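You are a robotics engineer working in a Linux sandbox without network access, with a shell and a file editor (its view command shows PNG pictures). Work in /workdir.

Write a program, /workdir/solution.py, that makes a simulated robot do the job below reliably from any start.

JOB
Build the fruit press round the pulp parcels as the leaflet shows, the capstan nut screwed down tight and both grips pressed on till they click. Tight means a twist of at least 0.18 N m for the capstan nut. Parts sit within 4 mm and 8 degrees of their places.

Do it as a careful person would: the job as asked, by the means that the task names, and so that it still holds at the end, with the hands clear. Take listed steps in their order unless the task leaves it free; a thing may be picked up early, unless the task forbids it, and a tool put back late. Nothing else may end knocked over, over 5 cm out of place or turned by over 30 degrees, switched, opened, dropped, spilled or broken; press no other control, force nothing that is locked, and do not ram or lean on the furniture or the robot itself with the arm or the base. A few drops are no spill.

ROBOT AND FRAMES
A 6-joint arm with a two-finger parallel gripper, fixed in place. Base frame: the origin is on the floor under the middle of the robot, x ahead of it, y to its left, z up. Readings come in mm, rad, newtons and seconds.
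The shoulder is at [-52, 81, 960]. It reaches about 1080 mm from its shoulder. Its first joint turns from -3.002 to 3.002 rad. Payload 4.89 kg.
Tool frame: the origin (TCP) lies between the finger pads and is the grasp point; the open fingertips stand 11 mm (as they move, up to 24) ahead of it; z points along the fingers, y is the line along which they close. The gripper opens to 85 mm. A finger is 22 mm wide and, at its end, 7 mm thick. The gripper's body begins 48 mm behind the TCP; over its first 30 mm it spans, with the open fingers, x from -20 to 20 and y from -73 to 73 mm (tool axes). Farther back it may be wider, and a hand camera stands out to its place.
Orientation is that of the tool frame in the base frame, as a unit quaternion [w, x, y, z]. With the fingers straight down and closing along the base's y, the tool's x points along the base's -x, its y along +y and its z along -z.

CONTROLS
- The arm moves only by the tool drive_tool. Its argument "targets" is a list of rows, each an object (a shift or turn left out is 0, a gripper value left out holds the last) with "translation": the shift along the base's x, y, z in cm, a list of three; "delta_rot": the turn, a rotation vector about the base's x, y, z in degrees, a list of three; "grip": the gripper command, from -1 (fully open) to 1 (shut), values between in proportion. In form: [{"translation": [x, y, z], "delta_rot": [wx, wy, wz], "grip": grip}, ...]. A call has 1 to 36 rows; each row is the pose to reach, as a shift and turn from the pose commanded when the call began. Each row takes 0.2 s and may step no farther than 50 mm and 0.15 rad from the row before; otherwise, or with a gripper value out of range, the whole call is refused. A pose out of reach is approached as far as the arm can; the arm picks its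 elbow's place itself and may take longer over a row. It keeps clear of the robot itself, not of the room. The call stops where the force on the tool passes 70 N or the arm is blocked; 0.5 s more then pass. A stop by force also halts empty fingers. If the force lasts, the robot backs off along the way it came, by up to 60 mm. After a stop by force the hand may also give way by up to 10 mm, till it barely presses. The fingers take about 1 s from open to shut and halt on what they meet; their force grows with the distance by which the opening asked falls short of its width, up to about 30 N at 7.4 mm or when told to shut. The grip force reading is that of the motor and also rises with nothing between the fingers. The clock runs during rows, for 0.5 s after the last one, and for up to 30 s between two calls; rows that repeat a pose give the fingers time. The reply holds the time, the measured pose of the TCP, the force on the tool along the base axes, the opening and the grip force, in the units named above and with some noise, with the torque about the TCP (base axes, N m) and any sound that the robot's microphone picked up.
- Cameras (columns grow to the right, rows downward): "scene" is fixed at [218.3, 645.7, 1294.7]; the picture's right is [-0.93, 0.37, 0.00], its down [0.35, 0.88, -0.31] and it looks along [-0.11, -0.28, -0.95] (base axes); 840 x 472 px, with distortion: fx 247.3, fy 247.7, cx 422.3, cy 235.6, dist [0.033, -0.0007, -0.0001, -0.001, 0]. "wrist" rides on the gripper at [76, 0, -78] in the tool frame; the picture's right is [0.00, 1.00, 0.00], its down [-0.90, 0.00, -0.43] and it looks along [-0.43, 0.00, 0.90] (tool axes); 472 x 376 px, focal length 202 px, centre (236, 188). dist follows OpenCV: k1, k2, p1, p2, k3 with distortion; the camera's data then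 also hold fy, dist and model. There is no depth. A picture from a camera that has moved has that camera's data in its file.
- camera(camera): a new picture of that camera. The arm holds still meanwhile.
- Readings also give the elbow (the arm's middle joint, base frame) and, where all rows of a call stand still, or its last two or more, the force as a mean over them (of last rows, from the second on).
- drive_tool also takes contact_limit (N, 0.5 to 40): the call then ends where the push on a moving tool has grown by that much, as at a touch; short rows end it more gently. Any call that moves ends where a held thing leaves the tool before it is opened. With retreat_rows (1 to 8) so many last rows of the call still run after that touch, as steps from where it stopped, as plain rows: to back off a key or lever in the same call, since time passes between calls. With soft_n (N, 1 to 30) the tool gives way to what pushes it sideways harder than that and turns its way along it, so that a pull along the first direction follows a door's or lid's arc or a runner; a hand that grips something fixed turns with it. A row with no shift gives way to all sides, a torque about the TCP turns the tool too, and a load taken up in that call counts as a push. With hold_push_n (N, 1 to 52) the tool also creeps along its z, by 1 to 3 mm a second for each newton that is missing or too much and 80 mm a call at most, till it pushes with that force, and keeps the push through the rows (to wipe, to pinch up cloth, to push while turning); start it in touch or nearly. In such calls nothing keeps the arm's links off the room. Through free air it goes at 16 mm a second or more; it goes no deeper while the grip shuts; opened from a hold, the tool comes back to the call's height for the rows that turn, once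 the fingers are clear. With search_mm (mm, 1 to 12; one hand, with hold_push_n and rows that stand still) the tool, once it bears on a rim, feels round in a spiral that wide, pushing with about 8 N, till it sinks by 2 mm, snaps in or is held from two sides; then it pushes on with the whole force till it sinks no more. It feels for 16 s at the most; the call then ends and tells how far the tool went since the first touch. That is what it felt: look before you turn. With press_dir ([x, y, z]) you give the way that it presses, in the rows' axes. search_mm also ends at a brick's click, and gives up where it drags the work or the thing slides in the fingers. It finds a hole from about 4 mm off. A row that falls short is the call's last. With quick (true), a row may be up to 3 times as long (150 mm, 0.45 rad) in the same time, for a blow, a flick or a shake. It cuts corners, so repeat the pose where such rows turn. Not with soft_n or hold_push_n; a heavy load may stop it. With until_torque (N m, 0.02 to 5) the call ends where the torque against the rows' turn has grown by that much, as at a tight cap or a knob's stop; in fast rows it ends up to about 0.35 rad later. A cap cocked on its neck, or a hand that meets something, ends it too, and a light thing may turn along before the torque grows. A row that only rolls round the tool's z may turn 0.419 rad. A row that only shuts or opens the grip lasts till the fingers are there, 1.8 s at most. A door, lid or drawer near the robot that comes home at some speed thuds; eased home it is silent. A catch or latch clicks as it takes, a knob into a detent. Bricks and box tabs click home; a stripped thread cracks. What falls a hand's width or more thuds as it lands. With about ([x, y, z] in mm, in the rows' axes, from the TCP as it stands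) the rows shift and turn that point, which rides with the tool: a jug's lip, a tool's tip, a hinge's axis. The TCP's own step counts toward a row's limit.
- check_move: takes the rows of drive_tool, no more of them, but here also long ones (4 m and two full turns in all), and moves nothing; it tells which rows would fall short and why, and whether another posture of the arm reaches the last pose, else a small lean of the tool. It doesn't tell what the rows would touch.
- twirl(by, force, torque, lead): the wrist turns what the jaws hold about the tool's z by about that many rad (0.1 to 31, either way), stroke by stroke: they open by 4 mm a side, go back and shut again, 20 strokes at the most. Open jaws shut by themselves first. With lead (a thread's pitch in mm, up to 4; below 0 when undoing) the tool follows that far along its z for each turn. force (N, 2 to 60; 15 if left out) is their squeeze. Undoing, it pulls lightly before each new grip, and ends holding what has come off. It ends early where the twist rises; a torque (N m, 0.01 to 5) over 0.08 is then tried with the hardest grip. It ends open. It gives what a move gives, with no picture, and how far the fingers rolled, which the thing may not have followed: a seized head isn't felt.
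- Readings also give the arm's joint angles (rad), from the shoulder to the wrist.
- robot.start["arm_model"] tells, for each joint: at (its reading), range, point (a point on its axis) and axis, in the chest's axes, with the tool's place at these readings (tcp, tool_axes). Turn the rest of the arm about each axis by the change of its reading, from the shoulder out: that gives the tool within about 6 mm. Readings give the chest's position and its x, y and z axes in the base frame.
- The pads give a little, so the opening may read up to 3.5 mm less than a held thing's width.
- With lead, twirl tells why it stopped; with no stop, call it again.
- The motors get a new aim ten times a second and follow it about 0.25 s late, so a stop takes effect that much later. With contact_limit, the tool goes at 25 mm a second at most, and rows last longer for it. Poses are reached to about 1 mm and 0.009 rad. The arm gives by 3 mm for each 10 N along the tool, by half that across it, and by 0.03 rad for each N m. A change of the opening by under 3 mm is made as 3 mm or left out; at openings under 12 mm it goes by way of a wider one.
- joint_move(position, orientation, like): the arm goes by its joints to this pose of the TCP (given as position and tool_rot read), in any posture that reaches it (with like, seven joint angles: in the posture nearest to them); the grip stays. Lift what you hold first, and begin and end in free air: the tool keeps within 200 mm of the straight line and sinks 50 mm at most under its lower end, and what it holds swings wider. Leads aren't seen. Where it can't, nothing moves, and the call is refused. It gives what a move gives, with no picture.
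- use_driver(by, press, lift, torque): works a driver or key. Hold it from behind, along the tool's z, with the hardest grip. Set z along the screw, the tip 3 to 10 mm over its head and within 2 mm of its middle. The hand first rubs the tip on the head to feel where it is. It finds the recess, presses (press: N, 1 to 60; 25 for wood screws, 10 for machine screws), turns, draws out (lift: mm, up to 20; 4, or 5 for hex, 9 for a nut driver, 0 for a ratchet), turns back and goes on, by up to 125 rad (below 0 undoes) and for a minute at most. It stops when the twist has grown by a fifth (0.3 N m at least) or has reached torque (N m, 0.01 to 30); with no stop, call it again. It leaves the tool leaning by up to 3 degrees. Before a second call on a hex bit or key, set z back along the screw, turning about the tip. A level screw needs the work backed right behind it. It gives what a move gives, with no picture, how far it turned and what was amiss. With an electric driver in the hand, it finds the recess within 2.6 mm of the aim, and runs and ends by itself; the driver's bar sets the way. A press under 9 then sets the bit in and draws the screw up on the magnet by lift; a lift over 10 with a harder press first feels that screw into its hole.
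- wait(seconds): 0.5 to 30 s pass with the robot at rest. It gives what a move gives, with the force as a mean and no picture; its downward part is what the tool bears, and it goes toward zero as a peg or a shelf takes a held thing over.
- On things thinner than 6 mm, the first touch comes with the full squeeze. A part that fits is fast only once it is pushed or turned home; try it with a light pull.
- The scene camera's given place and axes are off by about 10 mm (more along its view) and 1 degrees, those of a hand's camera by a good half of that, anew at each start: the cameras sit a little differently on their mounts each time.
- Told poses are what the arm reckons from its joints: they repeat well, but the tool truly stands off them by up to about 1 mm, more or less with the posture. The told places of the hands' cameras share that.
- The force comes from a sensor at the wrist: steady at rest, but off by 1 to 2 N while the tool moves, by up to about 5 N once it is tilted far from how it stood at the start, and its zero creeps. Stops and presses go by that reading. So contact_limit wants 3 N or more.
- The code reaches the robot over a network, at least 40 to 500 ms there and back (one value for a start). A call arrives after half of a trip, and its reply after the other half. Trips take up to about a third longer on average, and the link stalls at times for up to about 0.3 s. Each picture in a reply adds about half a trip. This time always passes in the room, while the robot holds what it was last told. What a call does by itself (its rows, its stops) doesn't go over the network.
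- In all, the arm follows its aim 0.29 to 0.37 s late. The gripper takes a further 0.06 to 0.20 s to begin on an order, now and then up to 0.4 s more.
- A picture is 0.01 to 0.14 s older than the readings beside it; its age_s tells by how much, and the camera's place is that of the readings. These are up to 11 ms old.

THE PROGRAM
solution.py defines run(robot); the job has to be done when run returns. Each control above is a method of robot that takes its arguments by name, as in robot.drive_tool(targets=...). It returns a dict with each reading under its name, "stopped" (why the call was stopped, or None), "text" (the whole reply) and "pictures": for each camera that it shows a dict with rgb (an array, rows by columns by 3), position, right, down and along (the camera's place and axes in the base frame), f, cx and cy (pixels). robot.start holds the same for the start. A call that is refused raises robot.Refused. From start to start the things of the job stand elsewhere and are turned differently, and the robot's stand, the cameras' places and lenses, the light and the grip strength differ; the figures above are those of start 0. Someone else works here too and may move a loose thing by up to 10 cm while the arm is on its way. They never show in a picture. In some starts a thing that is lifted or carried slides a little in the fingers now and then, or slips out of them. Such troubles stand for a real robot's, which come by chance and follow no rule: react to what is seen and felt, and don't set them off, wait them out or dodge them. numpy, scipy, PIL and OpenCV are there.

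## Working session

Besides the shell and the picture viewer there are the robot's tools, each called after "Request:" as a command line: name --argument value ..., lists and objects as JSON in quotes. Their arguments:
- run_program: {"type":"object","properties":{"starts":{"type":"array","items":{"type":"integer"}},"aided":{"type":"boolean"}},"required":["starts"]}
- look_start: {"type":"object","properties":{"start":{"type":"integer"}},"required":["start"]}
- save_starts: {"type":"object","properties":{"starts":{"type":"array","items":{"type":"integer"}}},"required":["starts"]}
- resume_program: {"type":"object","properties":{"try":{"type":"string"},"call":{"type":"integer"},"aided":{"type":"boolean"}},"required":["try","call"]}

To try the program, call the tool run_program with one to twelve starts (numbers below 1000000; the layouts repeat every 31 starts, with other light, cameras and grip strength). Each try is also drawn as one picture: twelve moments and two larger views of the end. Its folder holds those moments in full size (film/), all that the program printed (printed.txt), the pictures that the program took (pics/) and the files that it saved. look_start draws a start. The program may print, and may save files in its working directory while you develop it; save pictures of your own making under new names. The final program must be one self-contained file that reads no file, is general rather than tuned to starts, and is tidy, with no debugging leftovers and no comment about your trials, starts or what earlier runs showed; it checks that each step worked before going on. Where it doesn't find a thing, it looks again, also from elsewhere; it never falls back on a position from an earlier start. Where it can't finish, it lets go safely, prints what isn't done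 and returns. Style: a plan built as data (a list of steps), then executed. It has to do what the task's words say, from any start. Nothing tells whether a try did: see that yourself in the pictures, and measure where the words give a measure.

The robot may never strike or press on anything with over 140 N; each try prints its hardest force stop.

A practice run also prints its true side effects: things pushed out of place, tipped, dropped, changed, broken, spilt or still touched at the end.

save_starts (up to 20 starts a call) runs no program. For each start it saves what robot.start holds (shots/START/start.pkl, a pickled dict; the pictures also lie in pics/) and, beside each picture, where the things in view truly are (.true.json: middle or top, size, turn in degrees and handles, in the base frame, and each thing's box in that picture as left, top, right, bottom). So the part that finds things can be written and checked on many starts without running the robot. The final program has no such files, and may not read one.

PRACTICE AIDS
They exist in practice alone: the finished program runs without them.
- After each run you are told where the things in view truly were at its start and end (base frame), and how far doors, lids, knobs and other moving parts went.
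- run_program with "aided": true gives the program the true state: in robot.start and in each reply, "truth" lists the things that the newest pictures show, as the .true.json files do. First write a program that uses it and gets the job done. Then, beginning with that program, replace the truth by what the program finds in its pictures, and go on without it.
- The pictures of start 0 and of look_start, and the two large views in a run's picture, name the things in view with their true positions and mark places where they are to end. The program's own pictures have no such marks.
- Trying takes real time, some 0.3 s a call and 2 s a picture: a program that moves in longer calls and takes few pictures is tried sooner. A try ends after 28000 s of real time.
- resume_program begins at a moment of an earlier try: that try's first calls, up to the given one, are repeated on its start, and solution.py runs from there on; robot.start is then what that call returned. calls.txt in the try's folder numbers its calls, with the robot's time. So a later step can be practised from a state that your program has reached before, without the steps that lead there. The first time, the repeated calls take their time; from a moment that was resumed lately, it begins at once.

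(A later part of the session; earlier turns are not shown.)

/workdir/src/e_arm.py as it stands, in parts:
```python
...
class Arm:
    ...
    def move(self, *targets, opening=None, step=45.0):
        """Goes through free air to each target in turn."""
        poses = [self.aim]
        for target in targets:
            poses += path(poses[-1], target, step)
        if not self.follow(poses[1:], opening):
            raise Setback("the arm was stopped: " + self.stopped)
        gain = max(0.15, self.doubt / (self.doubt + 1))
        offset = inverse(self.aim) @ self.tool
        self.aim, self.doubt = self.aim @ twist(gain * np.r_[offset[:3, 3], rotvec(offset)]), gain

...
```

Request:
run_program --starts '[288,291,270,298,258,276,271,231,224,275,213,241]' --aided false

```text
start 288: the program ran to its end; ended at 934 s after 347 calls; force stops 0; side effects: none; picture: runs/047_start288/film.png
truly, at the start (base frame, mm): fruit press pan middle [624.0, 45.0, 846.0], turned -178.0 degrees; drain disc middle [563.0, 380.0, 758.0], turned -90.0 degrees; pulp parcel middle [463.0, 71.0, 769.0], turned 89.0 degrees; basket half middle [637.0, 545.0, 782.0], turned -23.0 degrees; locking staple middle [572.0, -306.0, 769.0], turned -128.0 degrees; pressing board middle [500.0, -161.0, 757.0], turned 3.0 degrees; pressing block middle [747.0, -138.0, 752.0], turned 172.0 degrees; pulp parcel middle [728.0, 254.0, 769.0], turned 24.0 degrees; basket half middle [728.0, 387.0, 782.0], turned -179.0 degrees; locking staple middle [547.0, -337.0, 769.0], turned -128.0 degrees; pressing board middle [606.0, -174.0, 757.0], turned -94.0 degrees; pressing block middle [783.0, 48.0, 752.0], turned -176.0 degrees; pressure plate middle [841.0, -264.0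, 749.0], turned -5.0 degrees; capstan nut middle [693.0, -295.0, 754.0], turned 72.0 degrees; wooden grip middle [457.0, -283.0, 752.0], turned 23.0 degrees; wooden grip middle [842.0, -180.0, 752.0], turned 32.0 degrees
truly, at the end (base frame, mm): fruit press pan middle [624.0, 45.0, 846.0], turned -178.0 degrees; drain disc middle [625.0, 31.0, 813.0], turned -117.0 degrees; basket half middle [624.0, 67.0, 837.0], turned 2.0 degrees; locking staple middle [709.0, 33.0, 872.0], turned -177.0 degrees; pressing board middle [625.0, 60.0, 874.0], turned 2.0 degrees; pressing block middle [603.0, 29.0, 899.0], turned 2.0 degrees; basket half middle [626.0, -6.0, 837.0], turned -178.0 degrees; locking staple middle [543.0, 27.0, 872.0], turned -177.0 degrees; pressing board middle [627.0, 0.0, 874.0], turned -178.0 degrees; pressing block middle [651.0, 31.0, 899.0], turned -179.0 degrees; pressure plate middle [625.0, 30.0, 920.0], turned 11.0 degrees; capstan nut middle [624.0, 30.0, 943.0], turned 138.0 degrees; wooden grip middle [584.0, 67.0, 961.0], turned -138.0 degrees; wooden grip middle [665.0, -7.0, 961.0], turned -164.0 degrees; leaflet middle [985.0, 65.0, 873.0], turned -89.0 degrees
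The press is built.

start 291: the program ran to its end; ended at 912 s after 394 calls; force stops 0; side effects: none; picture: runs/047_start291/film.png
truly, at the start (base frame, mm): fruit press pan middle [704.0, 96.0, 846.0], turned -95.0 degrees; drain disc middle [600.0, 286.0, 758.0], turned -179.0 degrees; pulp parcel middle [760.0, 271.0, 769.0], turned -33.0 degrees; basket half middle [572.0, 515.0, 782.0], turned 61.0 degrees; locking staple middle [554.0, -321.0, 769.0], turned -92.0 degrees; pressing board middle [563.0, -218.0, 757.0], turned 6.0 degrees; pressing block middle [856.0, 107.0, 752.0], turned 178.0 degrees; pulp parcel middle [909.0, 418.0, 769.0], turned 74.0 degrees; basket half middle [741.0, 513.0, 782.0], turned -93.0 degrees; locking staple middle [553.0, -361.0, 769.0], turned -92.0 degrees; pressing board middle [719.0, -127.0, 757.0], turned -113.0 degrees; pressing block middle [560.0, -109.0, 752.0], turned 15.0 degrees; pressure plate middle [834.0, -268.0, 749.0], turned 56.0 degrees; capstan nut middle [698.0, -299.0, 754.0], turned -45.0 degrees; wooden grip middle [634.0, -80.0, 752.0], turned 110.0 degrees; wooden grip middle [810.0, -82.0, 752.0], turned 141.0 degrees
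truly, at the end (base frame, mm): fruit press pan middle [704.0, 96.0, 846.0], turned -95.0 degrees; basket half middle [683.0, 97.0, 837.0], turned 86.0 degrees; locking staple middle [713.0, 11.0, 872.0], turned 85.0 degrees; pressing board middle [689.0, 96.0, 874.0], turned 85.0 degrees; pressing block middle [721.0, 118.0, 899.0], turned 86.0 degrees; basket half middle [755.0, 92.0, 837.0], turned -95.0 degrees; locking staple middle [726.0, 176.0, 872.0], turned 86.0 degrees; pressing board middle [748.0, 92.0, 874.0], turned -94.0 degrees; pressing block middle [718.0, 70.0, 899.0], turned 85.0 degrees; pressure plate middle [719.0, 95.0, 920.0], turned 78.0 degrees; capstan nut middle [719.0, 95.0, 943.0], turned 45.0 degrees; wooden grip middle [680.0, 56.0, 961.0], turned -179.0 degrees; wooden grip middle [758.0, 134.0, 961.0], turned 154.0 degrees; leaflet middle [1017.0, 102.0, 873.0], turned -85.0 degrees
The press is built.

start 270: the program ran to its end; ended at 971 s after 401 calls; force stops 0; side effects: none; picture: runs/047_start270/film.png
truly, at the start (base frame, mm): fruit press pan middle [827.0, 62.0, 846.0], turned -175.0 degrees; drain disc middle [621.0, 193.0, 758.0], turned -94.0 degrees; pulp parcel middle [761.0, 293.0, 769.0], turned -112.0 degrees; basket half middle [628.0, 433.0, 782.0], turned -83.0 degrees; locking staple middle [631.0, -396.0, 769.0], turned -75.0 degrees; pressing board middle [672.0, -83.0, 757.0], turned -89.0 degrees; pressing block middle [777.0, -150.0, 752.0], turned 88.0 degrees; pulp parcel middle [967.0, 410.0, 769.0], turned 2.0 degrees; basket half middle [802.0, 507.0, 782.0], turned -74.0 degrees; locking staple middle [641.0, -434.0, 769.0], turned -75.0 degrees; pressing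 board middle [648.0, -260.0, 757.0], turned 135.0 degrees; pressing block middle [762.0, -363.0, 752.0], turned 78.0 degrees; pressure plate middle [974.0, -242.0, 749.0], turned -180.0 degrees; capstan nut middle [878.0, -238.0, 754.0], turned 94.0 degrees; wooden grip middle [566.0, -127.0, 752.0], turned 43.0 degrees; wooden grip middle [810.0, -280.0, 752.0], turned 92.0 degrees
truly, at the end (base frame, mm): fruit press pan middle [827.0, 62.0, 846.0], turned -175.0 degrees; drain disc middle [829.0, 46.0, 813.0], turned -88.0 degrees; basket half middle [832.0, 10.0, 837.0], turned -175.0 degrees; locking staple middle [746.0, 38.0, 872.0], turned 4.0 degrees; pressing board middle [826.0, 75.0, 874.0], turned 5.0 degrees; pressing block middle [806.0, 44.0, 899.0], turned -174.0 degrees; basket half middle [826.0, 82.0, 837.0], turned 5.0 degrees; locking staple middle [912.0, 53.0, 872.0], turned 5.0 degrees; pressing board middle [832.0, 16.0, 874.0], turned -175.0 degrees; pressing block middle [854.0, 47.0, 899.0], turned -175.0 degrees; pressure plate middle [829.0, 46.0, 920.0], turned 168.0 degrees; capstan nut middle [828.0, 47.0, 943.0], turned 148.0 degrees; wooden grip middle [875.0, 19.0, 961.0], turned 168.0 degrees; wooden grip middle [781.0, 76.0, 961.0], turned -177.0 degrees; leaflet middle [1094.0, 86.0, 873.0], turned -94.0 degrees
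The press is built.

start 298: the program ran to its end; ended at 518 s after 214 calls; force stops 0; side effects: none; picture: runs/047_start298/film.png
truly, at the start (base frame, mm): fruit press pan middle [518.0, -616.0, 846.0], turned 40.0 degrees; drain disc middle [459.0, -394.0, 758.0], turned 44.0 degrees; pulp parcel middle [722.0, -547.0, 769.0], turned -124.0 degrees; basket half middle [740.0, -153.0, 782.0], turned 2.0 degrees; locking staple middle [145.0, -832.0, 769.0], turned -116.0 degrees; pressing board middle [285.0, -611.0, 757.0], turned 46.0 degrees; pressing block middle [405.0, -713.0, 752.0], turned 43.0 degrees; pulp parcel middle [629.0, -443.0, 769.0], turned 53.0 degrees; basket half middle [833.0, -363.0, 782.0], turned 18.0 degrees; locking staple middle [127.0, -867.0, 769.0], turned -116.0 degrees; pressing board middle [321.0, -675.0, 757.0], turned -135.0 degrees; pressing block middle [377.0, -796.0, 752.0], turned 0.0 degrees; pressure plate middle [165.0, -685.0, 749.0], turned 129.0 degrees; capstan nut middle [284.0, -853.0, 754.0], turned 126.0 degrees; wooden grip middle [201.0, -600.0, 752.0], turned -44.0 degrees; wooden grip middle [369.0, -536.0, 752.0], turned 160.0 degrees
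truly, at the end (base frame, mm): fruit press pan middle [518.0, -616.0, 846.0], turned 40.0 degrees; drain disc middle [509.0, -605.0, 813.0], turned 37.0 degrees; pulp parcel middle [531.0, -633.0, 828.0], turned -138.0 degrees; basket half middle [533.0, -633.0, 837.0], turned -139.0 degrees; pressing board middle [285.0, -611.0, 757.0], turned 46.0 degrees; pressing block middle [405.0, -713.0, 752.0], turned 43.0 degrees; pulp parcel middle [485.0, -578.0, 828.0], turned 39.0 degrees; basket half middle [485.0, -576.0, 837.0], turned 40.0 degrees; pressing board middle [321.0, -675.0, 757.0], turned -135.0 degrees; pressing block middle [377.0, -796.0, 752.0], turned 0.0 degrees; capstan nut middle [284.0, -853.0, 754.0], turned 126.0 degrees; wooden grip middle [369.0, -536.0, 752.0], turned 160.0 degrees; leaflet middle [765.0, -746.0, 873.0], turned -138.0 degrees
Stopped: a staple was not found
Not done: first locking staple; second locking staple; first pressing board; second pressing board; first pressing block; second pressing block; pressure plate; capstan nut screwed down tight; first grip pressed on; second grip pressed on; check that the nut is still tight

start 258: the program ran to its end; ended at 1047 s after 411 calls; force stops 0; side effects: none; picture: runs/047_start258/film.png
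truly, at the start (base frame, mm): fruit press pan middle [689.0, 243.0, 846.0], turned 179.0 degrees; drain disc middle [669.0, 450.0, 758.0], turned -88.0 degrees; pulp parcel middle [866.0, 257.0, 769.0], turned 118.0 degrees; basket half middle [605.0, 642.0, 782.0], turned -94.0 degrees; locking staple middle [617.0, -165.0, 769.0], turned -100.0 degrees; pressing board middle [583.0, 9.0, 757.0], turned 128.0 degrees; pressing block middle [864.0, 163.0, 752.0], turned -93.0 degrees; pulp parcel middle [842.0, 505.0, 769.0], turned -23.0 degrees; basket half middle [808.0, 669.0, 782.0], turned 80.0 degrees; locking staple middle [611.0, -204.0, 769.0], turned -100.0 degrees; pressing board middle [687.0, 53.0, 757.0], turned -87.0 degrees; pressing block middle [821.0, 58.0, 752.0], turned -19.0 degrees; pressure plate middle [811.0, -90.0, 749.0], turned 110.0 degrees; capstan nut middle [725.0, -115.0, 754.0], turned -90.0 degrees; wooden grip middle [703.0, -256.0, 752.0], turned 125.0 degrees; wooden grip middle [577.0, -98.0, 752.0], turned 82.0 degrees
truly, at the end (base frame, mm): fruit press pan middle [689.0, 243.0, 846.0], turned 179.0 degrees; drain disc middle [689.0, 229.0, 813.0], turned -104.0 degrees; basket half middle [690.0, 192.0, 837.0], turned 179.0 degrees; locking staple middle [608.0, 229.0, 872.0], turned -1.0 degrees; pressing board middle [692.0, 259.0, 874.0], turned -1.0 degrees; pressing block middle [667.0, 230.0, 899.0], turned 0.0 degrees; basket half middle [690.0, 265.0, 837.0], turned 0.0 degrees; locking staple middle [774.0, 228.0, 872.0], turned -1.0 degrees; pressing board middle [690.0, 199.0, 874.0], turned 180.0 degrees; pressing block middle [715.0, 230.0, 899.0], turned -1.0 degrees; pressure plate middle [690.0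, 229.0, 920.0], turned 140.0 degrees; capstan nut middle [689.0, 228.0, 943.0], turned -47.0 degrees; wooden grip middle [727.0, 188.0, 961.0], turned -159.0 degrees; wooden grip middle [651.0, 268.0, 961.0], turned -158.0 degrees
The press is built.

start 276: the program ran to its end; ended at 823 s after 328 calls; force stops 0; side effects: none; picture: runs/047_start276/film.png
truly, at the start (base frame, mm): fruit press pan middle [815.0, -8.0, 846.0], turned 7.0 degrees; drain disc middle [684.0, 217.0, 758.0], turned -89.0 degrees; pulp parcel middle [965.0, 242.0, 769.0], turned -95.0 degrees; basket half middle [637.0, 406.0, 782.0], turned 139.0 degrees; locking staple middle [653.0, -423.0, 769.0], turned -109.0 degrees; pressing board middle [604.0, -246.0, 757.0], turned 90.0 degrees; pressing block middle [852.0, -165.0, 752.0], turned -93.0 degrees; pulp parcel middle [864.0, 231.0, 769.0], turned 139.0 degrees; basket half middle [936.0, 416.0, 782.0], turned -36.0 degrees; locking staple middle [640.0, -460.0, 769.0], turned -109.0 degrees; pressing board middle [700.0, -264.0, 757.0], turned 111.0 degrees; pressing block middle [836.0, -248.0, 752.0], turned 18.0 degrees; pressure plate middle [997.0, -299.0, 749.0], turned -65.0 degrees; capstan nut middle [793.0, -480.0, 754.0], turned -95.0 degrees; wooden grip middle [649.0, 60.0, 752.0], turned -8.0 degrees; wooden grip middle [784.0, -365.0, 752.0], turned -127.0 degrees
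truly, at the end (base frame, mm): fruit press pan middle [815.0, -8.0, 846.0], turned 7.0 degrees; drain disc middle [812.0, 8.0, 813.0], turned -98.0 degrees; basket half middle [817.0, -29.0, 837.0], turned -174.0 degrees; locking staple middle [730.0, -2.0, 872.0], turned 6.0 degrees; pressing board middle [809.0, 37.0, 874.0], turned 7.0 degrees; pressing block middle [790.0, 6.0, 899.0], turned 6.0 degrees; basket half middle [809.0, 44.0, 837.0], turned 7.0 degrees; locking staple middle [897.0, 17.0, 872.0], turned 6.0 degrees; pressing board middle [818.0, -22.0, 874.0], turned -173.0 degrees; pressing block middle [838.0, 11.0, 899.0], turned 7.0 degrees; pressure plate middle [813.0, 8.0, 920.0], turned -44.0 degrees; capstan nut middle [813.0, 7.0, 943.0], turned -36.0 degrees; wooden grip middle [857.0, -25.0, 961.0], turned -141.0 degrees; wooden grip middle [769.0, 40.0, 961.0], turned -170.0 degrees; leaflet middle [1128.0, 79.0, 873.0], turned -88.0 degrees
The press is built.

start 271: the program ran to its end; ended at 1583 s after 555 calls; force stops 0; side effects: none; picture: runs/047_start271/film.png
truly, at the start (base frame, mm): fruit press pan middle [527.0, 542.0, 846.0], turned 38.0 degrees; drain disc middle [303.0, 444.0, 758.0], turned 61.0 degrees; pulp parcel middle [352.0, 647.0, 769.0], turned -27.0 degrees; basket half middle [119.0, 704.0, 782.0], turned 170.0 degrees; locking staple middle [694.0, 109.0, 769.0], turned -72.0 degrees; pressing board middle [549.0, 230.0, 757.0], turned 35.0 degrees; pressing block middle [640.0, 413.0, 752.0], turned -44.0 degrees; pulp parcel middle [439.0, 761.0, 769.0], turned 29.0 degrees; basket half middle [228.0, 870.0, 782.0], turned -84.0 degrees; locking staple middle [707.0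, 70.0, 769.0], turned -72.0 degrees; pressing board middle [604.0, 321.0, 757.0], turned -45.0 degrees; pressing block middle [749.0, 482.0, 752.0], turned 147.0 degrees; pressure plate middle [719.0, 254.0, 749.0], turned 117.0 degrees; capstan nut middle [808.0, 397.0, 754.0], turned -107.0 degrees; wooden grip middle [477.0, 273.0, 752.0], turned -78.0 degrees; wooden grip middle [695.0, 362.0, 752.0], turned 175.0 degrees
truly, at the end (base frame, mm): fruit press pan middle [527.0, 542.0, 846.0], turned 38.0 degrees; drain disc middle [518.0, 554.0, 813.0], turned 87.0 degrees; basket half middle [496.0, 583.0, 837.0], turned 39.0 degrees; locking staple middle [454.0, 503.0, 872.0], turned 33.0 degrees; pressing board middle [500.0, 579.0, 874.0], turned 40.0 degrees; pressing block middle [501.0, 540.0, 899.0], turned -140.0 degrees; basket half middle [540.0, 526.0, 837.0], turned -142.0 degrees; locking staple middle [583.0, 607.0, 872.0], turned 32.0 degrees; pressing board middle [537.0, 532.0, 874.0], turned -141.0 degrees; pressing block middle [538.0, 570.0, 899.0], turned -141.0 degrees; pressure plate middle [518.0, 554.0, 920.0], turned 146.0 degrees; capstan nut middle [518.0, 553.0, 943.0], turned -107.0 degrees; wooden grip middle [477.0, 273.0, 752.0], turned -78.0 degrees; wooden grip middle [568.0, 575.0, 901.0], turned -146.0 degrees; staple block middle [701.0, 90.0, 750.0], turned -73.0 degrees
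Stopped: a grip was not found
Not done: first grip pressed on; second grip pressed on; check that the nut is still tight

start 231: the program ran to its end; ended at 1065 s after 425 calls; force stops 0; side effects: none; picture: runs/047_start231/film.png
truly, at the start (base frame, mm): fruit press pan middle [791.0, 194.0, 846.0], turned -85.0 degrees; drain disc middle [841.0, 405.0, 758.0], turned 91.0 degrees; pulp parcel middle [696.0, 383.0, 769.0], turned 174.0 degrees; basket half middle [684.0, 596.0, 782.0], turned 82.0 degrees; locking staple middle [782.0, -138.0, 769.0], turned -115.0 degrees; pressing board middle [614.0, 102.0, 757.0], turned -92.0 degrees; pressing block middle [834.0, -48.0, 752.0], turned 166.0 degrees; pulp parcel middle [949.0, 581.0, 769.0], turned 69.0 degrees; basket half middle [838.0, 581.0, 782.0], turned -104.0 degrees; locking staple middle [765.0, -175.0, 769.0], turned -115.0 degrees; pressing board middle [1014.0, -119.0, 757.0], turned -173.0 degrees; pressing block middle [986.0, -43.0, 752.0], turned -82.0 degrees; pressure plate middle [671.0, -360.0, 749.0], turned -41.0 degrees; capstan nut middle [723.0, 10.0, 754.0], turned -33.0 degrees; wooden grip middle [684.0, -184.0, 752.0], turned -97.0 degrees; wooden grip middle [769.0, -279.0, 752.0], turned 159.0 degrees
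truly, at the end (base frame, mm): fruit press pan middle [791.0, 194.0, 846.0], turned -85.0 degrees; basket half middle [770.0, 191.0, 837.0], turned 95.0 degrees; locking staple middle [798.0, 277.0, 872.0], turned 96.0 degrees; pressing board middle [777.0, 191.0, 874.0], turned 95.0 degrees; pressing block middle [806.0, 219.0, 899.0], turned -85.0 degrees; basket half middle [842.0, 198.0, 837.0], turned -85.0 degrees; locking staple middle [814.0, 112.0, 872.0], turned -84.0 degrees; pressing board middle [836.0, 197.0, 874.0], turned -85.0 degrees; pressing block middle [809.0, 171.0, 899.0], turned -85.0 degrees; pressure plate middle [807.0, 195.0, 920.0], turned 5.0 degrees; capstan nut middle [806.0, 195.0, 943.0], turned -125.0 degrees; wooden grip middle [774.0, 150.0, 961.0], turned -168.0 degrees; wooden grip middle [837.0, 240.0, 961.0], turned 162.0 degrees; leaflet middle [1120.0, 273.0, 873.0], turned -76.0 degrees
The press is built.

start 224: the program ran to its end; ended at 836 s after 351 calls; force stops 0; side effects: none; picture: runs/047_start224/film.png
truly, at the start (base frame, mm): fruit press pan middle [755.0, -283.0, 846.0], turned 40.0 degrees; drain disc middle [727.0, -6.0, 758.0], turned -113.0 degrees; pulp parcel middle [822.0, -114.0, 769.0], turned -25.0 degrees; basket half middle [924.0, 179.0, 782.0], turned 55.0 degrees; locking staple middle [286.0, -401.0, 769.0], turned -121.0 degrees; pressing board middle [590.0, -182.0, 757.0], turned 37.0 degrees; pressing block middle [584.0, -394.0, 752.0], turned 62.0 degrees; pulp parcel middle [982.0, -143.0, 769.0], turned 27.0 degrees; basket half middle [1000.0, 53.0, 782.0], turned -132.0 degrees; locking staple middle [265.0, -436.0, 769.0], turned -121.0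 degrees; pressing board middle [440.0, -244.0, 757.0], turned -127.0 degrees; pressing block middle [631.0, -536.0, 752.0], turned 98.0 degrees; pressure plate middle [533.0, -626.0, 749.0], turned -58.0 degrees; capstan nut middle [395.0, -511.0, 754.0], turned 64.0 degrees; wooden grip middle [489.0, -302.0, 752.0], turned 159.0 degrees; wooden grip middle [704.0, -454.0, 752.0], turned -80.0 degrees
truly, at the end (base frame, mm): fruit press pan middle [755.0, -283.0, 846.0], turned 40.0 degrees; drain disc middle [746.0, -272.0, 813.0], turned -161.0 degrees; basket half middle [723.0, -245.0, 837.0], turned 40.0 degrees; locking staple middle [683.0, -327.0, 872.0], turned 39.0 degrees; pressing board middle [727.0, -250.0, 874.0], turned 40.0 degrees; pressing block middle [728.0, -290.0, 899.0], turned 40.0 degrees; basket half middle [769.0, -301.0, 837.0], turned -140.0 degrees; locking staple middle [810.0, -220.0, 872.0], turned 40.0 degrees; pressing board middle [765.0, -297.0, 874.0], turned -140.0 degrees; pressing block middle [765.0, -259.0, 899.0], turned 40.0 degrees; pressure plate middle [745.0, -273.0, 920.0], turned -35.0 degrees; capstan nut middle [745.0, -272.0, 943.0], turned -175.0 degrees; wooden grip middle [800.0, -266.0, 961.0], turned 111.0 degrees; wooden grip middle [691.0, -277.0, 961.0], turned 154.0 degrees; leaflet middle [925.0, -481.0, 873.0], turned -131.0 degrees
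The press is built.

start 275: the program ran to its end; ended at 1310 s after 501 calls; force stops 0; side effects: none; picture: runs/047_start275/film.png
truly, at the start (base frame, mm): fruit press pan middle [460.0, 601.0, 846.0], turned -45.0 degrees; drain disc middle [212.0, 643.0, 758.0], turned 159.0 degrees; pulp parcel middle [338.0, 849.0, 769.0], turned 102.0 degrees; basket half middle [113.0, 806.0, 782.0], turned -45.0 degrees; locking staple middle [693.0, 261.0, 769.0], turned -44.0 degrees; pressing board middle [484.0, 349.0, 757.0], turned -94.0 degrees; pressing block middle [696.0, 580.0, 752.0], turned -139.0 degrees; pulp parcel middle [301.0, 733.0, 769.0], turned -56.0 degrees; basket half middle [187.0, 857.0, 782.0], turned -42.0 degrees; locking staple middle [722.0, 233.0, 769.0], turned -44.0 degrees; pressing board middle [588.0, 462.0, 757.0], turned -58.0 degrees; pressing block middle [766.0, 377.0, 752.0], turned 100.0 degrees; pressure plate middle [819.0, 508.0, 749.0], turned -118.0 degrees; capstan nut middle [792.0, 196.0, 754.0], turned -139.0 degrees; wooden grip middle [642.0, 540.0, 752.0], turned 97.0 degrees; wooden grip middle [534.0, 234.0, 752.0], turned 128.0 degrees
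truly, at the end (base frame, mm): fruit press pan middle [460.0, 601.0, 846.0], turned -45.0 degrees; basket half middle [444.0, 587.0, 837.0], turned 135.0 degrees; locking staple middle [527.0, 555.0, 872.0], turned 135.0 degrees; pressing board middle [448.0, 591.0, 874.0], turned 135.0 degrees; pressing block middle [451.0, 628.0, 899.0], turned -45.0 degrees; basket half middle [494.0, 638.0, 837.0], turned -45.0 degrees; locking staple middle [409.0, 671.0, 872.0], turned 135.0 degrees; pressing board middle [490.0, 634.0, 874.0], turned -45.0 degrees; pressing block middle [486.0, 596.0, 899.0], turned 136.0 degrees; pressure plate middle [470.0, 612.0, 920.0], turned -83.0 degrees; capstan nut middle [470.0, 612.0, 943.0], turned -87.0 degrees; wooden grip middle [468.0, 667.0, 961.0], turned -120.0 degrees; wooden grip middle [473.0, 557.0, 961.0], turned -134.0 degrees; leaflet middle [688.0, 881.0, 873.0], turned -36.0 degrees
The press is built.

start 213: the program ran to its end; ended at 1152 s after 407 calls; force stops 0; side effects: none; picture: runs/047_start213/film.png
truly, at the start (base frame, mm): fruit press pan middle [460.0, 601.0, 846.0], turned -45.0 degrees; drain disc middle [212.0, 643.0, 758.0], turned 159.0 degrees; pulp parcel middle [338.0, 849.0, 769.0], turned 102.0 degrees; basket half middle [113.0, 806.0, 782.0], turned -45.0 degrees; locking staple middle [693.0, 261.0, 769.0], turned -44.0 degrees; pressing board middle [484.0, 349.0, 757.0], turned -94.0 degrees; pressing block middle [696.0, 580.0, 752.0], turned -139.0 degrees; pulp parcel middle [301.0, 733.0, 769.0], turned -56.0 degrees; basket half middle [187.0, 857.0, 782.0], turned -42.0 degrees; locking staple middle [722.0, 233.0, 769.0], turned -44.0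 degrees; pressing board middle [588.0, 462.0, 757.0], turned -58.0 degrees; pressing block middle [766.0, 377.0, 752.0], turned 100.0 degrees; pressure plate middle [819.0, 508.0, 749.0], turned -118.0 degrees; capstan nut middle [792.0, 196.0, 754.0], turned -139.0 degrees; wooden grip middle [642.0, 540.0, 752.0], turned 97.0 degrees; wooden grip middle [534.0, 234.0, 752.0], turned 128.0 degrees
truly, at the end (base frame, mm): fruit press pan middle [460.0, 601.0, 846.0], turned -45.0 degrees; drain disc middle [471.0, 613.0, 813.0], turned 129.0 degrees; basket half middle [445.0, 587.0, 837.0], turned 135.0 degrees; locking staple middle [529.0, 554.0, 872.0], turned 134.0 degrees; pressing board middle [492.0, 634.0, 874.0], turned -46.0 degrees; pressing block middle [454.0, 631.0, 899.0], turned 134.0 degrees; basket half middle [496.0, 638.0, 837.0], turned -45.0 degrees; locking staple middle [412.0, 673.0, 872.0], turned -46.0 degrees; pressing board middle [449.0, 593.0, 874.0], turned 135.0 degrees; pressing block middle [488.0, 598.0, 899.0], turned 134.0 degrees; pressure plate middle [470.0, 613.0, 920.0], turned -39.0 degrees; capstan nut middle [470.0, 612.0, 943.0], turned -91.0 degrees; wooden grip middle [471.0, 667.0, 961.0], turned -107.0 degrees; wooden grip middle [469.0, 557.0, 961.0], turned -129.0 degrees; leaflet middle [688.0, 881.0, 873.0], turned -36.0 degrees
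The press is built.

start 241: the program ran to its end; ended at 1886 s after 769 calls; force stops 0; side effects: none; picture: runs/047_start241/film.png
truly, at the start (base frame, mm): fruit press pan middle [548.0, 681.0, 846.0], turned -34.0 degrees; drain disc middle [254.0, 671.0, 758.0], turned -42.0 degrees; pulp parcel middle [354.0, 779.0, 769.0], turned -45.0 degrees; basket half middle [99.0, 846.0, 782.0], turned 89.0 degrees; locking staple middle [686.0, 237.0, 769.0], turned -30.0 degrees; pressing board middle [493.0, 412.0, 757.0], turned -54.0 degrees; pressing block middle [698.0, 565.0, 752.0], turned -69.0 degrees; pulp parcel middle [453.0, 893.0, 769.0], turned 49.0 degrees; basket half middle [218.0, 947.0, 782.0], turned 140.0 degrees; locking staple middle [721.0, 217.0, 769.0], turned -30.0 degrees; pressing board middle [628.0, 421.0, 757.0], turned 137.0 degrees; pressing block middle [822.0, 631.0, 752.0], turned -5.0 degrees; pressure plate middle [868.0, 393.0, 749.0], turned 33.0 degrees; capstan nut middle [766.0, 357.0, 754.0], turned -42.0 degrees; wooden grip middle [759.0, 474.0, 752.0], turned -147.0 degrees; wooden grip middle [379.0, 550.0, 752.0], turned -101.0 degrees
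truly, at the end (base frame, mm): fruit press pan middle [548.0, 681.0, 846.0], turned -34.0 degrees; basket half middle [537.0, 663.0, 837.0], turned 146.0 degrees; locking staple middle [488.0, 740.0, 872.0], turned -34.0 degrees; pressing board middle [541.0, 668.0, 874.0], turned 146.0 degrees; pressing block middle [538.0, 707.0, 899.0], turned -34.0 degrees; basket half middle [578.0, 723.0, 837.0], turned -34.0 degrees; locking staple middle [627.0, 647.0, 872.0], turned -37.0 degrees; pressing board middle [574.0, 718.0, 874.0], turned -34.0 degrees; pressing block middle [579.0, 680.0, 899.0], turned -34.0 degrees; pressure plate middle [558.0, 694.0, 920.0], turned 59.0 degrees; capstan nut middle [556.0, 694.0, 943.0], turned -72.0 degrees; wooden grip middle [540.0, 746.0, 961.0], turned 51.0 degrees; wooden grip middle [573.0, 641.0, 961.0], turned -152.0 degrees; leaflet middle [703.0, 903.0, 873.0], turned -41.0 degrees
The press is built.
```

```bash
cd /workdir; ls runs | sed 's/_.*//' | uniq -c | tail -9; for d in runs/047_start*; do echo "== $d $(tail -1 $d/log.txt)"; grep -E '!!!!!|fallen|thud' $d/log.txt | sed 's/; the commanded.*//; s/the arm was stopped: //' | cut -c1-110 | head -48; done
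```

```text
      6 034
      6 035
      6 036
     12 037
      8 038
     10 039
     12 040
      1 041
     12 047
== runs/047_start213 [407 1152s] end real 1375 cpu 88
[103 273s] !!!!! Setback stopped in row 8: the held thing left the tool
[112 286s] fallen parcel score 1.07 lean 0 bottom 0.0 at [379. 778. 769.] up [ 0. -0.  1.] cpu 1
[170 428s] fallen half score 1.08 lean 0 bottom 0.0 at [114. 807. 782.] up [-0. -0.  1.] cpu 5
[195 497s] !!!!! Setback the staple did not come up with the hand
[204 516s] fallen staple score 0.96 lean 9 bottom 4.2 at [721. 235. 769.] up [ 0.  -0.2  1. ] cpu 2
== runs/047_start224 [351 836s] end real 1080 cpu 65
== runs/047_start231 [425 1065s] end real 1290 cpu 100
[82 190s] !!!!! Setback stopped in row 6: the held thing left the tool
[91 206s] fallen half score 1.01 lean 0 bottom 0.0 at [801. 534. 781.] up [0. 0. 1.] cpu 7
[99 232s] !!!!! Setback stopped in row 11: the held thing left the tool
[108 248s] fallen parcel score 0.94 lean 0 bottom 0.0 at [814. 463. 768.] up [0. 0. 1.] cpu 1
[128 305s] fallen parcel score 1.08 lean 0 bottom 0.0 at [669. 396. 768.] up [-0.  0.  1.] cpu 1
[259 587s] !!!!! Setback the block did not come up with the hand
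[268 601s] fallen block score 1.20 lean 0 bottom 0.0 at [986. -45. 751.] up [-0.  0.  1.] cpu 1
[293 650s] !!!!! Setback stopped in row 7: the held thing left the tool
[302 663s] fallen block score 1.23 lean 0 bottom 0.0 at [959.   3. 751.] up [0. 0. 1.] cpu 1
[304 668s] !!!!! Setback the block was not where it had been
[312 683s] fallen block score 1.19 lean 0 bottom 0.0 at [906. -27. 751.] up [0. 0. 1.] cpu 1
== runs/047_start241 [769 1886s] end real 2166 cpu 171
[309 836s] !!!!! Setback the grip did not click
[319 853s] fallen grip score 0.92 lean 86 bottom 201.0 at [541. 746. 962.] up [0. 0. 1.] cpu 6
[339 909s] fallen grip score 0.97 lean 0 bottom 0.0 at [583. 435. 751.] up [0.  1.  0.1] cpu 1
[360 958s] !!!!! Setback the grip did not click
[369 973s] fallen grip score 0.95 lean 85 bottom 201.0 at [541. 745. 962.] up [0. 0. 1.] cpu 3
[389 1025s] fallen grip score 0.98 lean 0 bottom 0.0 at [583. 432. 751.] up [-0.   1.   0.1] cpu 1
[415 1081s] !!!!! Setback the grip did not click
[424 1095s] fallen grip score 0.87 lean 85 bottom 200.3 at [541. 745. 961.] up [0. 0. 1.] cpu 5
[430 1111s] fallen grip score 0.94 lean 85 bottom 200.3 at [541. 746. 961.] up [-0.  0.  1.] cpu 4
[450 1162s] fallen grip score 0.95 lean 0 bottom 0.0 at [581. 436. 751.] up [-0.   1.   0.1] cpu 1
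[471 1214s] !!!!! Setback the grip did not click
[480 1230s] fallen grip score 0.93 lean 85 bottom 200.2 at [540. 746. 961.] up [-0.  0.  1.] cpu 6
[500 1285s] fallen grip score 1.02 lean 0 bottom 0.0 at [581. 434. 751.] up [0.  1.  0.1] cpu 1
[520 1328s] !!!!! Setback the grip did not click
[529 1343s] fallen grip score 0.94 lean 85 bottom 201.2 at [541. 746. 962.] up [0. 0. 1.] cpu 2
[549 1393s] fallen grip score 1.09 lean 6 bottom 0.0 at [318. 673. 752.] up [-0.1  1.   0.1] cpu 1
[569 1439s] !!!!! Setback the grip did not click
[578 1453s] fallen grip score 0.85 lean 85 bottom 200.3 at [540. 745. 961.] up [-0.  0.  1.] cpu 4
[584 1468s] fallen grip score 0.90 lean 84 bottom 200.1 at [541. 746. 961.] up [0. 0. 1.] cpu 4
[604 1520s] fallen grip score 1.01 lean 4 bottom 0.0 at [581. 433. 753.] up [-0.   1.   0.1] cpu 1
[624 1563s] !!!!! Setback the grip did not click
[633 1579s] fallen grip score 0.93 lean 85 bottom 201.0 at [540. 746. 962.] up [0. 0. 1.] cpu 6
[653 1635s] fallen grip score 1.00 lean 0 bottom 0.0 at [321. 673. 751.] up [0.  1.  0.1] cpu 1
[674 1687s] !!!!! Setback the grip did not click
[683 1701s] fallen grip score 0.95 lean 85 bottom 201.0 at [540. 745. 962.] up [0. 0. 1.] cpu 2
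[703 1749s] fallen grip score 1.02 lean 0 bottom 0.0 at [543. 459. 751.] up [-0.   1.   0.1] cpu 1
== runs/047_start258 [411 1046s] end real 1330 cpu 97
[57 132s] !!!!! Setback the parcel was not where it had been
[65 149s] fallen parcel score 0.93 lean 0 bottom 0.0 at [924. 329. 768.] up [ 0. -0.  1.] cpu 5
[105 249s] !!!!! Setback stopped in row 16: the held thing left the tool
[119 279s] fallen parcel score 0.93 lean 0 bottom 0.0 at [933. 315. 768.] up [0. 0. 1.] cpu 7
[140 335s] fallen parcel score 1.02 lean 0 bottom 0.0 at [643. 460. 768.] up [0. 0. 1.] cpu 1
[323 712s] !!!!! Setback the nut did not come up with the hand
[332 730s] fallen nut score 0.97 lean 0 bottom 0.0 at [ 736. -115.  753.] up [0. 0. 1.] cpu 1
== runs/047_start270 [401 971s] end real 1283 cpu 105
[127 272s] !!!!! Setback stopped in row 8: the held thing left the tool
[136 288s] fallen half score 0.99 lean 0 bottom 0.0 at [698. 356. 781.] up [-0.  0.  1.] cpu 7
[240 506s] !!!!! Setback the fingers missed the board
[249 524s] fallen board score 1.03 lean 0 bottom 0.0 at [ 659. -134.  756.] up [-0. -0.  1.] cpu 2
== runs/047_start271 [555 1583s] end real 1803 cpu 170
[223 526s] !!!!! Setback the block was not where it had been
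[231 543s] fallen block score 1.12 lean 0 bottom 0.0 at [710. 550. 751.] up [0. 0. 1.] cpu 1
[256 598s] !!!!! Setback stopped in row 6: the held thing left the tool
[265 616s] fallen plate score 1.11 lean 0 bottom 0.0 at [711. 275. 749.] up [0. 0. 1.] cpu 1
[290 668s] !!!!! Setback stopped in row 6: the held thing left the tool
[299 687s] fallen nut score 0.92 lean 0 bottom 0.0 at [761. 425. 754.] up [0. 0. 1.] cpu 12
[355 987s] !!!!! Setback the grip did not click
[365 1004s] fallen grip score 0.18 lean 45 bottom 31.6 at [405. 302. 792.] up [-0.1  0.7 -0.7] cpu 3
[387 1062s] fallen grip score 0.18 lean 0 bottom 0.0 at [435. 205. 751.] up [-0.   1.   0.1] cpu 4
[393 1081s] fallen grip score 0.25 lean 9 bottom 98.8 at [-163.  849.  850.] up [ 0.1  1.  -0. ] cpu 3
[399 1099s] fallen grip score 0.00 lean 86 bottom 0.0 at [  0.   0. 760.] up [0. 0. 1.] cpu 0
[405 1114s] fallen grip score 0.23 lean 65 bottom 156.0 at [-68. 760. 918.] up [ 0.   0.5 -0.9] cpu 3
[411 1134s] fallen grip score 0.46 lean 0 bottom 0.0 at [285. 372. 751.] up [-0.   1.   0.1] cpu 3
[417 1156s] fallen grip score 0.00 lean 86 bottom 0.0 at [  0.   0. 760.] up [0. 0. 1.] cpu 1
[423 1174s] fallen grip score 0.00 lean 86 bottom 0.0 at [  0.   0. 760.] up [0. 0. 1.] cpu 0
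[429 1191s] fallen grip score 0.60 lean 0 bottom 0.0 at [256. 395. 751.] up [0.  1.  0.1] cpu 3
[435 1214s] fallen grip score 0.00 lean 86 bottom 0.0 at [  0.   0. 760.] up [0. 0. 1.] cpu 1
[437 1219s] !!!!! Setback the grip was not where it had been
[445 1237s] fallen grip score 0.14 lean 27 bottom 3.0 at [247. 395. 759.] up [ 0.1  0.9 -0.4] cpu 4
[467 1294s] fallen grip score 0.44 lean 12 bottom 0.0 at [137. 504. 753.] up [-0.   1.  -0.1] cpu 4
[473 1317s] fallen grip score 0.42 lean 0 bottom 0.0 at [104. 539. 751.] up [0.  1.  0.1] cpu 5
[479 1339s] fallen grip score 0.56 lean 4 bottom 127.2 at [-62. 770. 878.] up [-0.1  1.   0. ] cpu 5
[485 1360s] fallen grip score 0.00 lean 86 bottom 0.0 at [  0.   0. 760.] up [0. 0. 1.] cpu 4
[491 1378s] fallen grip score 0.27 lean 26 bottom 2.9 at [-172.  866.  761.] up [-0.1  0.9  0.5] cpu 2
[497 1394s] fallen grip score 0.49 lean 12 bottom 0.0 at [-154.  910.  754.] up [-0.1  1.   0.3] cpu 3
[503 1409s] fallen grip score 0.45 lean 0 bottom 0.0 at [-157.  909.  751.] up [0.  1.  0.1] cpu 5
[509 1431s] fallen grip score 0.33 lean 74 bottom 5.4 at [296. 374. 767.] up [-0.   0.2  1. ] cpu 3
[515 1453s] fallen grip score 0.12 lean 0 bottom 173.1 at [223. 435. 924.] up [0.  1.  0.1] cpu 3
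[523 1485s] fallen grip score 0.00 lean 86 bottom 0.0 at [  0.   0. 760.] up [0. 0. 1.] cpu 0
[529 1502s] fallen grip score 0.00 lean 86 bottom 0.0 at [  0.   0. 760.] up [0. 0. 1.] cpu 0
[535 1517s] fallen grip score 0.48 lean 0 bottom 0.0 at [399. 242. 751.] up [-0.   1.   0.1] cpu 3
[541 1538s] fallen grip score 0.35 lean 0 bottom 3.0 at [422. 234. 754.] up [-0.   1.   0.1] cpu 2
[547 1555s] fallen grip score 0.49 lean 0 bottom 3.2 at [350. 256. 754.] up [-0.   1.   0.1] cpu 4
[553 1577s] fallen grip score 0.33 lean 25 bottom 138.3 at [322. 333. 894.] up [ 0.   0.9 -0.4] cpu 2
[553 1577s] !!!!! Trouble a grip was not found
== runs/047_start275 [501 1310s] end real 1699 cpu 187
[153 336s] fallen half score 0.95 lean 0 bottom 0.0 at [113. 806. 782.] up [-0. -0.  1.] cpu 12
[155 354s] !!!!! Setback the half was not where it had been
[163 369s] fallen half score 0.90 lean 0 bottom 0.0 at [ 32. 778. 782.] up [-0. -0.  1.] cpu 18
[169 403s] fallen half score 0.88 lean 0 bottom 0.0 at [ 33. 779. 782.] up [0. 0. 1.] cpu 18
[370 997s] !!!!! Setback the grip did not click
[379 1012s] fallen grip score 0.82 lean 85 bottom 200.4 at [468. 666. 961.] up [-0.  0.  1.] cpu 7
[385 1036s] fallen grip score 0.77 lean 84 bottom 200.8 at [468. 666. 961.] up [0. 0. 1.] cpu 7
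[407 1090s] fallen grip score 0.82 lean 85 bottom 200.6 at [467. 666. 961.] up [0. 0. 1.] cpu 5
[413 1112s] fallen grip score 0.73 lean 84 bottom 200.8 at [468. 666. 961.] up [-0.  0.  1.] cpu 6
[433 1166s] fallen grip score 0.85 lean 0 bottom 0.0 at [243. 669. 751.] up [0.  1.  0.1] cpu 4
[439 1185s] fallen grip score 0.90 lean 0 bottom 0.0 at [244. 670. 751.] up [0.  1.  0.1] cpu 3
== runs/047_start276 [328 823s] end real 1103 cpu 58
== runs/047_start288 [347 934s] end real 1181 cpu 75
== runs/047_start291 [394 912s] end real 1185 cpu 80
[222 441s] !!!!! Setback the block did not come up with the hand
[232 465s] fallen block score 1.27 lean 0 bottom 0.0 at [857. 108. 751.] up [0. 0. 1.] cpu 1
[235 478s] !!!!! Setback the block needs another grasp
[260 530s] !!!!! Setback stopped in row 6: the held thing left the tool
[269 545s] fallen block score 1.25 lean 0 bottom 0.0 at [666. 442. 751.] up [ 0. -0.  1.] cpu 1
[271 549s] !!!!! Setback the block was not where it had been
[279 564s] fallen block score 1.30 lean 0 bottom 0.0 at [727. 518. 751.] up [ 0. -0.  1.] cpu 1
== runs/047_start298 [214 518s] end real 599 cpu 116
[170 358s] fallen staple score 0.03 lean 85 bottom 195.7 at [ 384. -610.  945.] up [-0.4 -0.9  0.1] cpu 10
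[176 382s] fallen staple score 0.00 lean 0 bottom 0.0 at [  0.   0. 764.] up [0. 0. 1.] cpu 11
[182 406s] fallen staple score 0.00 lean 0 bottom 0.0 at [  0.   0. 764.] up [0. 0. 1.] cpu 7
[188 427s] fallen staple score 0.00 lean 0 bottom 0.0 at [  0.   0. 764.] up [0. 0. 1.] cpu 12
[194 448s] fallen staple score 0.00 lean 0 bottom 0.0 at [  0.   0. 764.] up [0. 0. 1.] cpu 2
[200 462s] fallen staple score 0.00 lean 0 bottom 0.0 at [  0.   0. 764.] up [0. 0. 1.] cpu 9
[206 483s] fallen staple score 0.00 lean 0 bottom 0.0 at [  0.   0. 764.] up [0. 0. 1.] cpu 6
[212 506s] fallen staple score 0.00 lean 0 bottom 0.0 at [  0.   0. 764.] up [0. 0. 1.] cpu 9
[212 506s] !!!!! Trouble a staple was not found
```

```bash
cd /workdir; cat v/f.sh; . v/f.sh; f 047_start241 286 342 | cut -c1-250
```

```text
f () 
{ 
    ./lg $1 | grep -v ' {} z.*[0-9] $\| wait' | awk -F'[][ ]' -v a=$2 -v b=$3 '$2>=a && $2<=b' | cut -c1-200
}
[288 790s] onpress nut ag 0.76 n 494 [0.4 -0.5 189.9] [0. 0. 142.] moved [0.4 -0.6 -0.5]
[288 790s] press [0.4 -0.3 -0.4 0.1] ag 0.73 n 3216 own [0.3 0.4 0.7]
[288 790s] onpress nut ag 0.76 n 494 [-0.1 -0.5 190.3] [0. 0. 141.9] moved [-0.2 -0.2 0.4]
[289 794s] ===== 14 first grip pressed on real 1021 cpu 61
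[289 794s] move grip lean 0 cost 2.2 tilt 0 cam low w 23 back [0. 0. 0.] -> press tilt 86 lean 86 at [758. 474. 751.] r 844 cpu 0.2
[291 798s] recheck grip True [-2.1 -0.4 1.] [0. 0.5 0.] ag 0.78 at [760. 473. 751.]
[293 803s] {cl: 6.0} z 766.8 F [0.3, -0.1, 1.1] T [0.02, 0.04, 0.0] op 38.7 0.2 
[295 807s] {cl: 18.0} z 791.6 F [0.0, 0.4, 0.6] T [-0.09, 0.0, -0.04] op 23.5 23.7 
[296 807s] held grip True [0. -0.2 -0.1] [-1.1 0.1 0.1] ag 0.79 n 136 fits 2 op 23.5 Fz 0.6
[298 814s] held grip True [-0. -0.2 -0.1] [0.2 0. 0.4] ag 0.85 n 136 fits 2 op 23.5 Fz -2.3
[298 814s] press [-0.1 -0.3 0.2 0.3] ag 0.60 n 553 own [0.1 0.2 0.3]
[300 819s] {cl: 6.0} z 972.7 F [0.2, 1.8, 0.3] T [0.14, -0.13, -0.06] op 23.5 24.3 stopped in row 15: 
[300 819s] lowered grip [0.2 0.1 2.4]
[305 828s] press [0. 0. 0.2 -0.4] ag 0.66 n 3204 own [0.5 0.4 0.5]
[305 828s] onpress grip ag 0.77 n 146 [-43.6 34.3 200.7] [0. 0. 157.2] moved [0.5 0.4 0.2]
[308 834s] {cl: 6.0} z 1007.5 F [0.2, -0.3, 2.1] T [0.03, 0.05, -0.02] op 0.0 13.7 out of reach, approached as far as the arm can: row 6 (row 6: joint 3 at its end (1 is at the shoulder); short by 3.0
[309 836s] !!!!! Setback the grip did not click
[311 839s] recover -> None
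[311 839s] ===== 14 first grip pressed on real 1068 cpu 64
[319 853s] press [0.3 0.4 -0.2 -0.] ag 0.71 n 3385 own [0.3 0.3 0.5]
[319 853s] fallen grip score 0.92 lean 86 bottom 201.0 at [541. 746. 962.] up [0. 0. 1.] cpu 6
[319 853s] seek grip -> None
[319 853s] move grip lean 86 cost 10.2 tilt 49 cam low w 23 back [0. 0. 0.] -> [594. 451. 749.] tilt 24 lean 118 at [541. 746. 962.] r 887 cpu 8.5
[321 865s] recheck grip True [-0.2 -0.2 0.] [0.9 2.1 0.2] ag 0.81 at [541. 745. 962.]
[323 870s] {cl: 6.0} z 981.6 F [-1.5, 1.4, -0.5] T [-0.06, -0.1, -0.18] op 38.5 0.0 
[325 874s] {cl: 18.0} z 1006.4 F [-0.5, 1.5, -1.6] T [-0.01, -0.08, -0.09] op 23.5 23.6 
[326 874s] held grip True [-2.2 -0.3 5.9] [-2.3 -0.1 0.3] ag 0.97 n 98 fits 1 op 23.5 Fz -1.6
[328 883s] held grip True [-0. 0.1 -0.1] [-0.2 0.1 -0.] ag 0.91 n 97 fits 2 op 23.5 Fz -1.2
[330 887s] {cl: 6.0} z 775.8 F [-0.2, 0.8, 0.0] T [-0.12, 0.03, -0.01] op 23.5 23.5 
[332 891s] put_down -> None
[339 909s] fallen grip score 0.97 lean 0 bottom 0.0 at [583. 435. 751.] up [0. 1. 0.1] cpu 1
[339 909s] seek grip -> None
[339 909s] move grip lean 0 cost 2.1 tilt 28 cam low w 23 back [0. 0. 0.] -> press tilt 58 lean 86 at [583. 435. 751.] r 680 cpu 1.8
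[341 914s] recheck grip True [-1.8 -0. -0.9] [0. 2.3 0.2] ag 0.68 at [583. 436. 751.]
```

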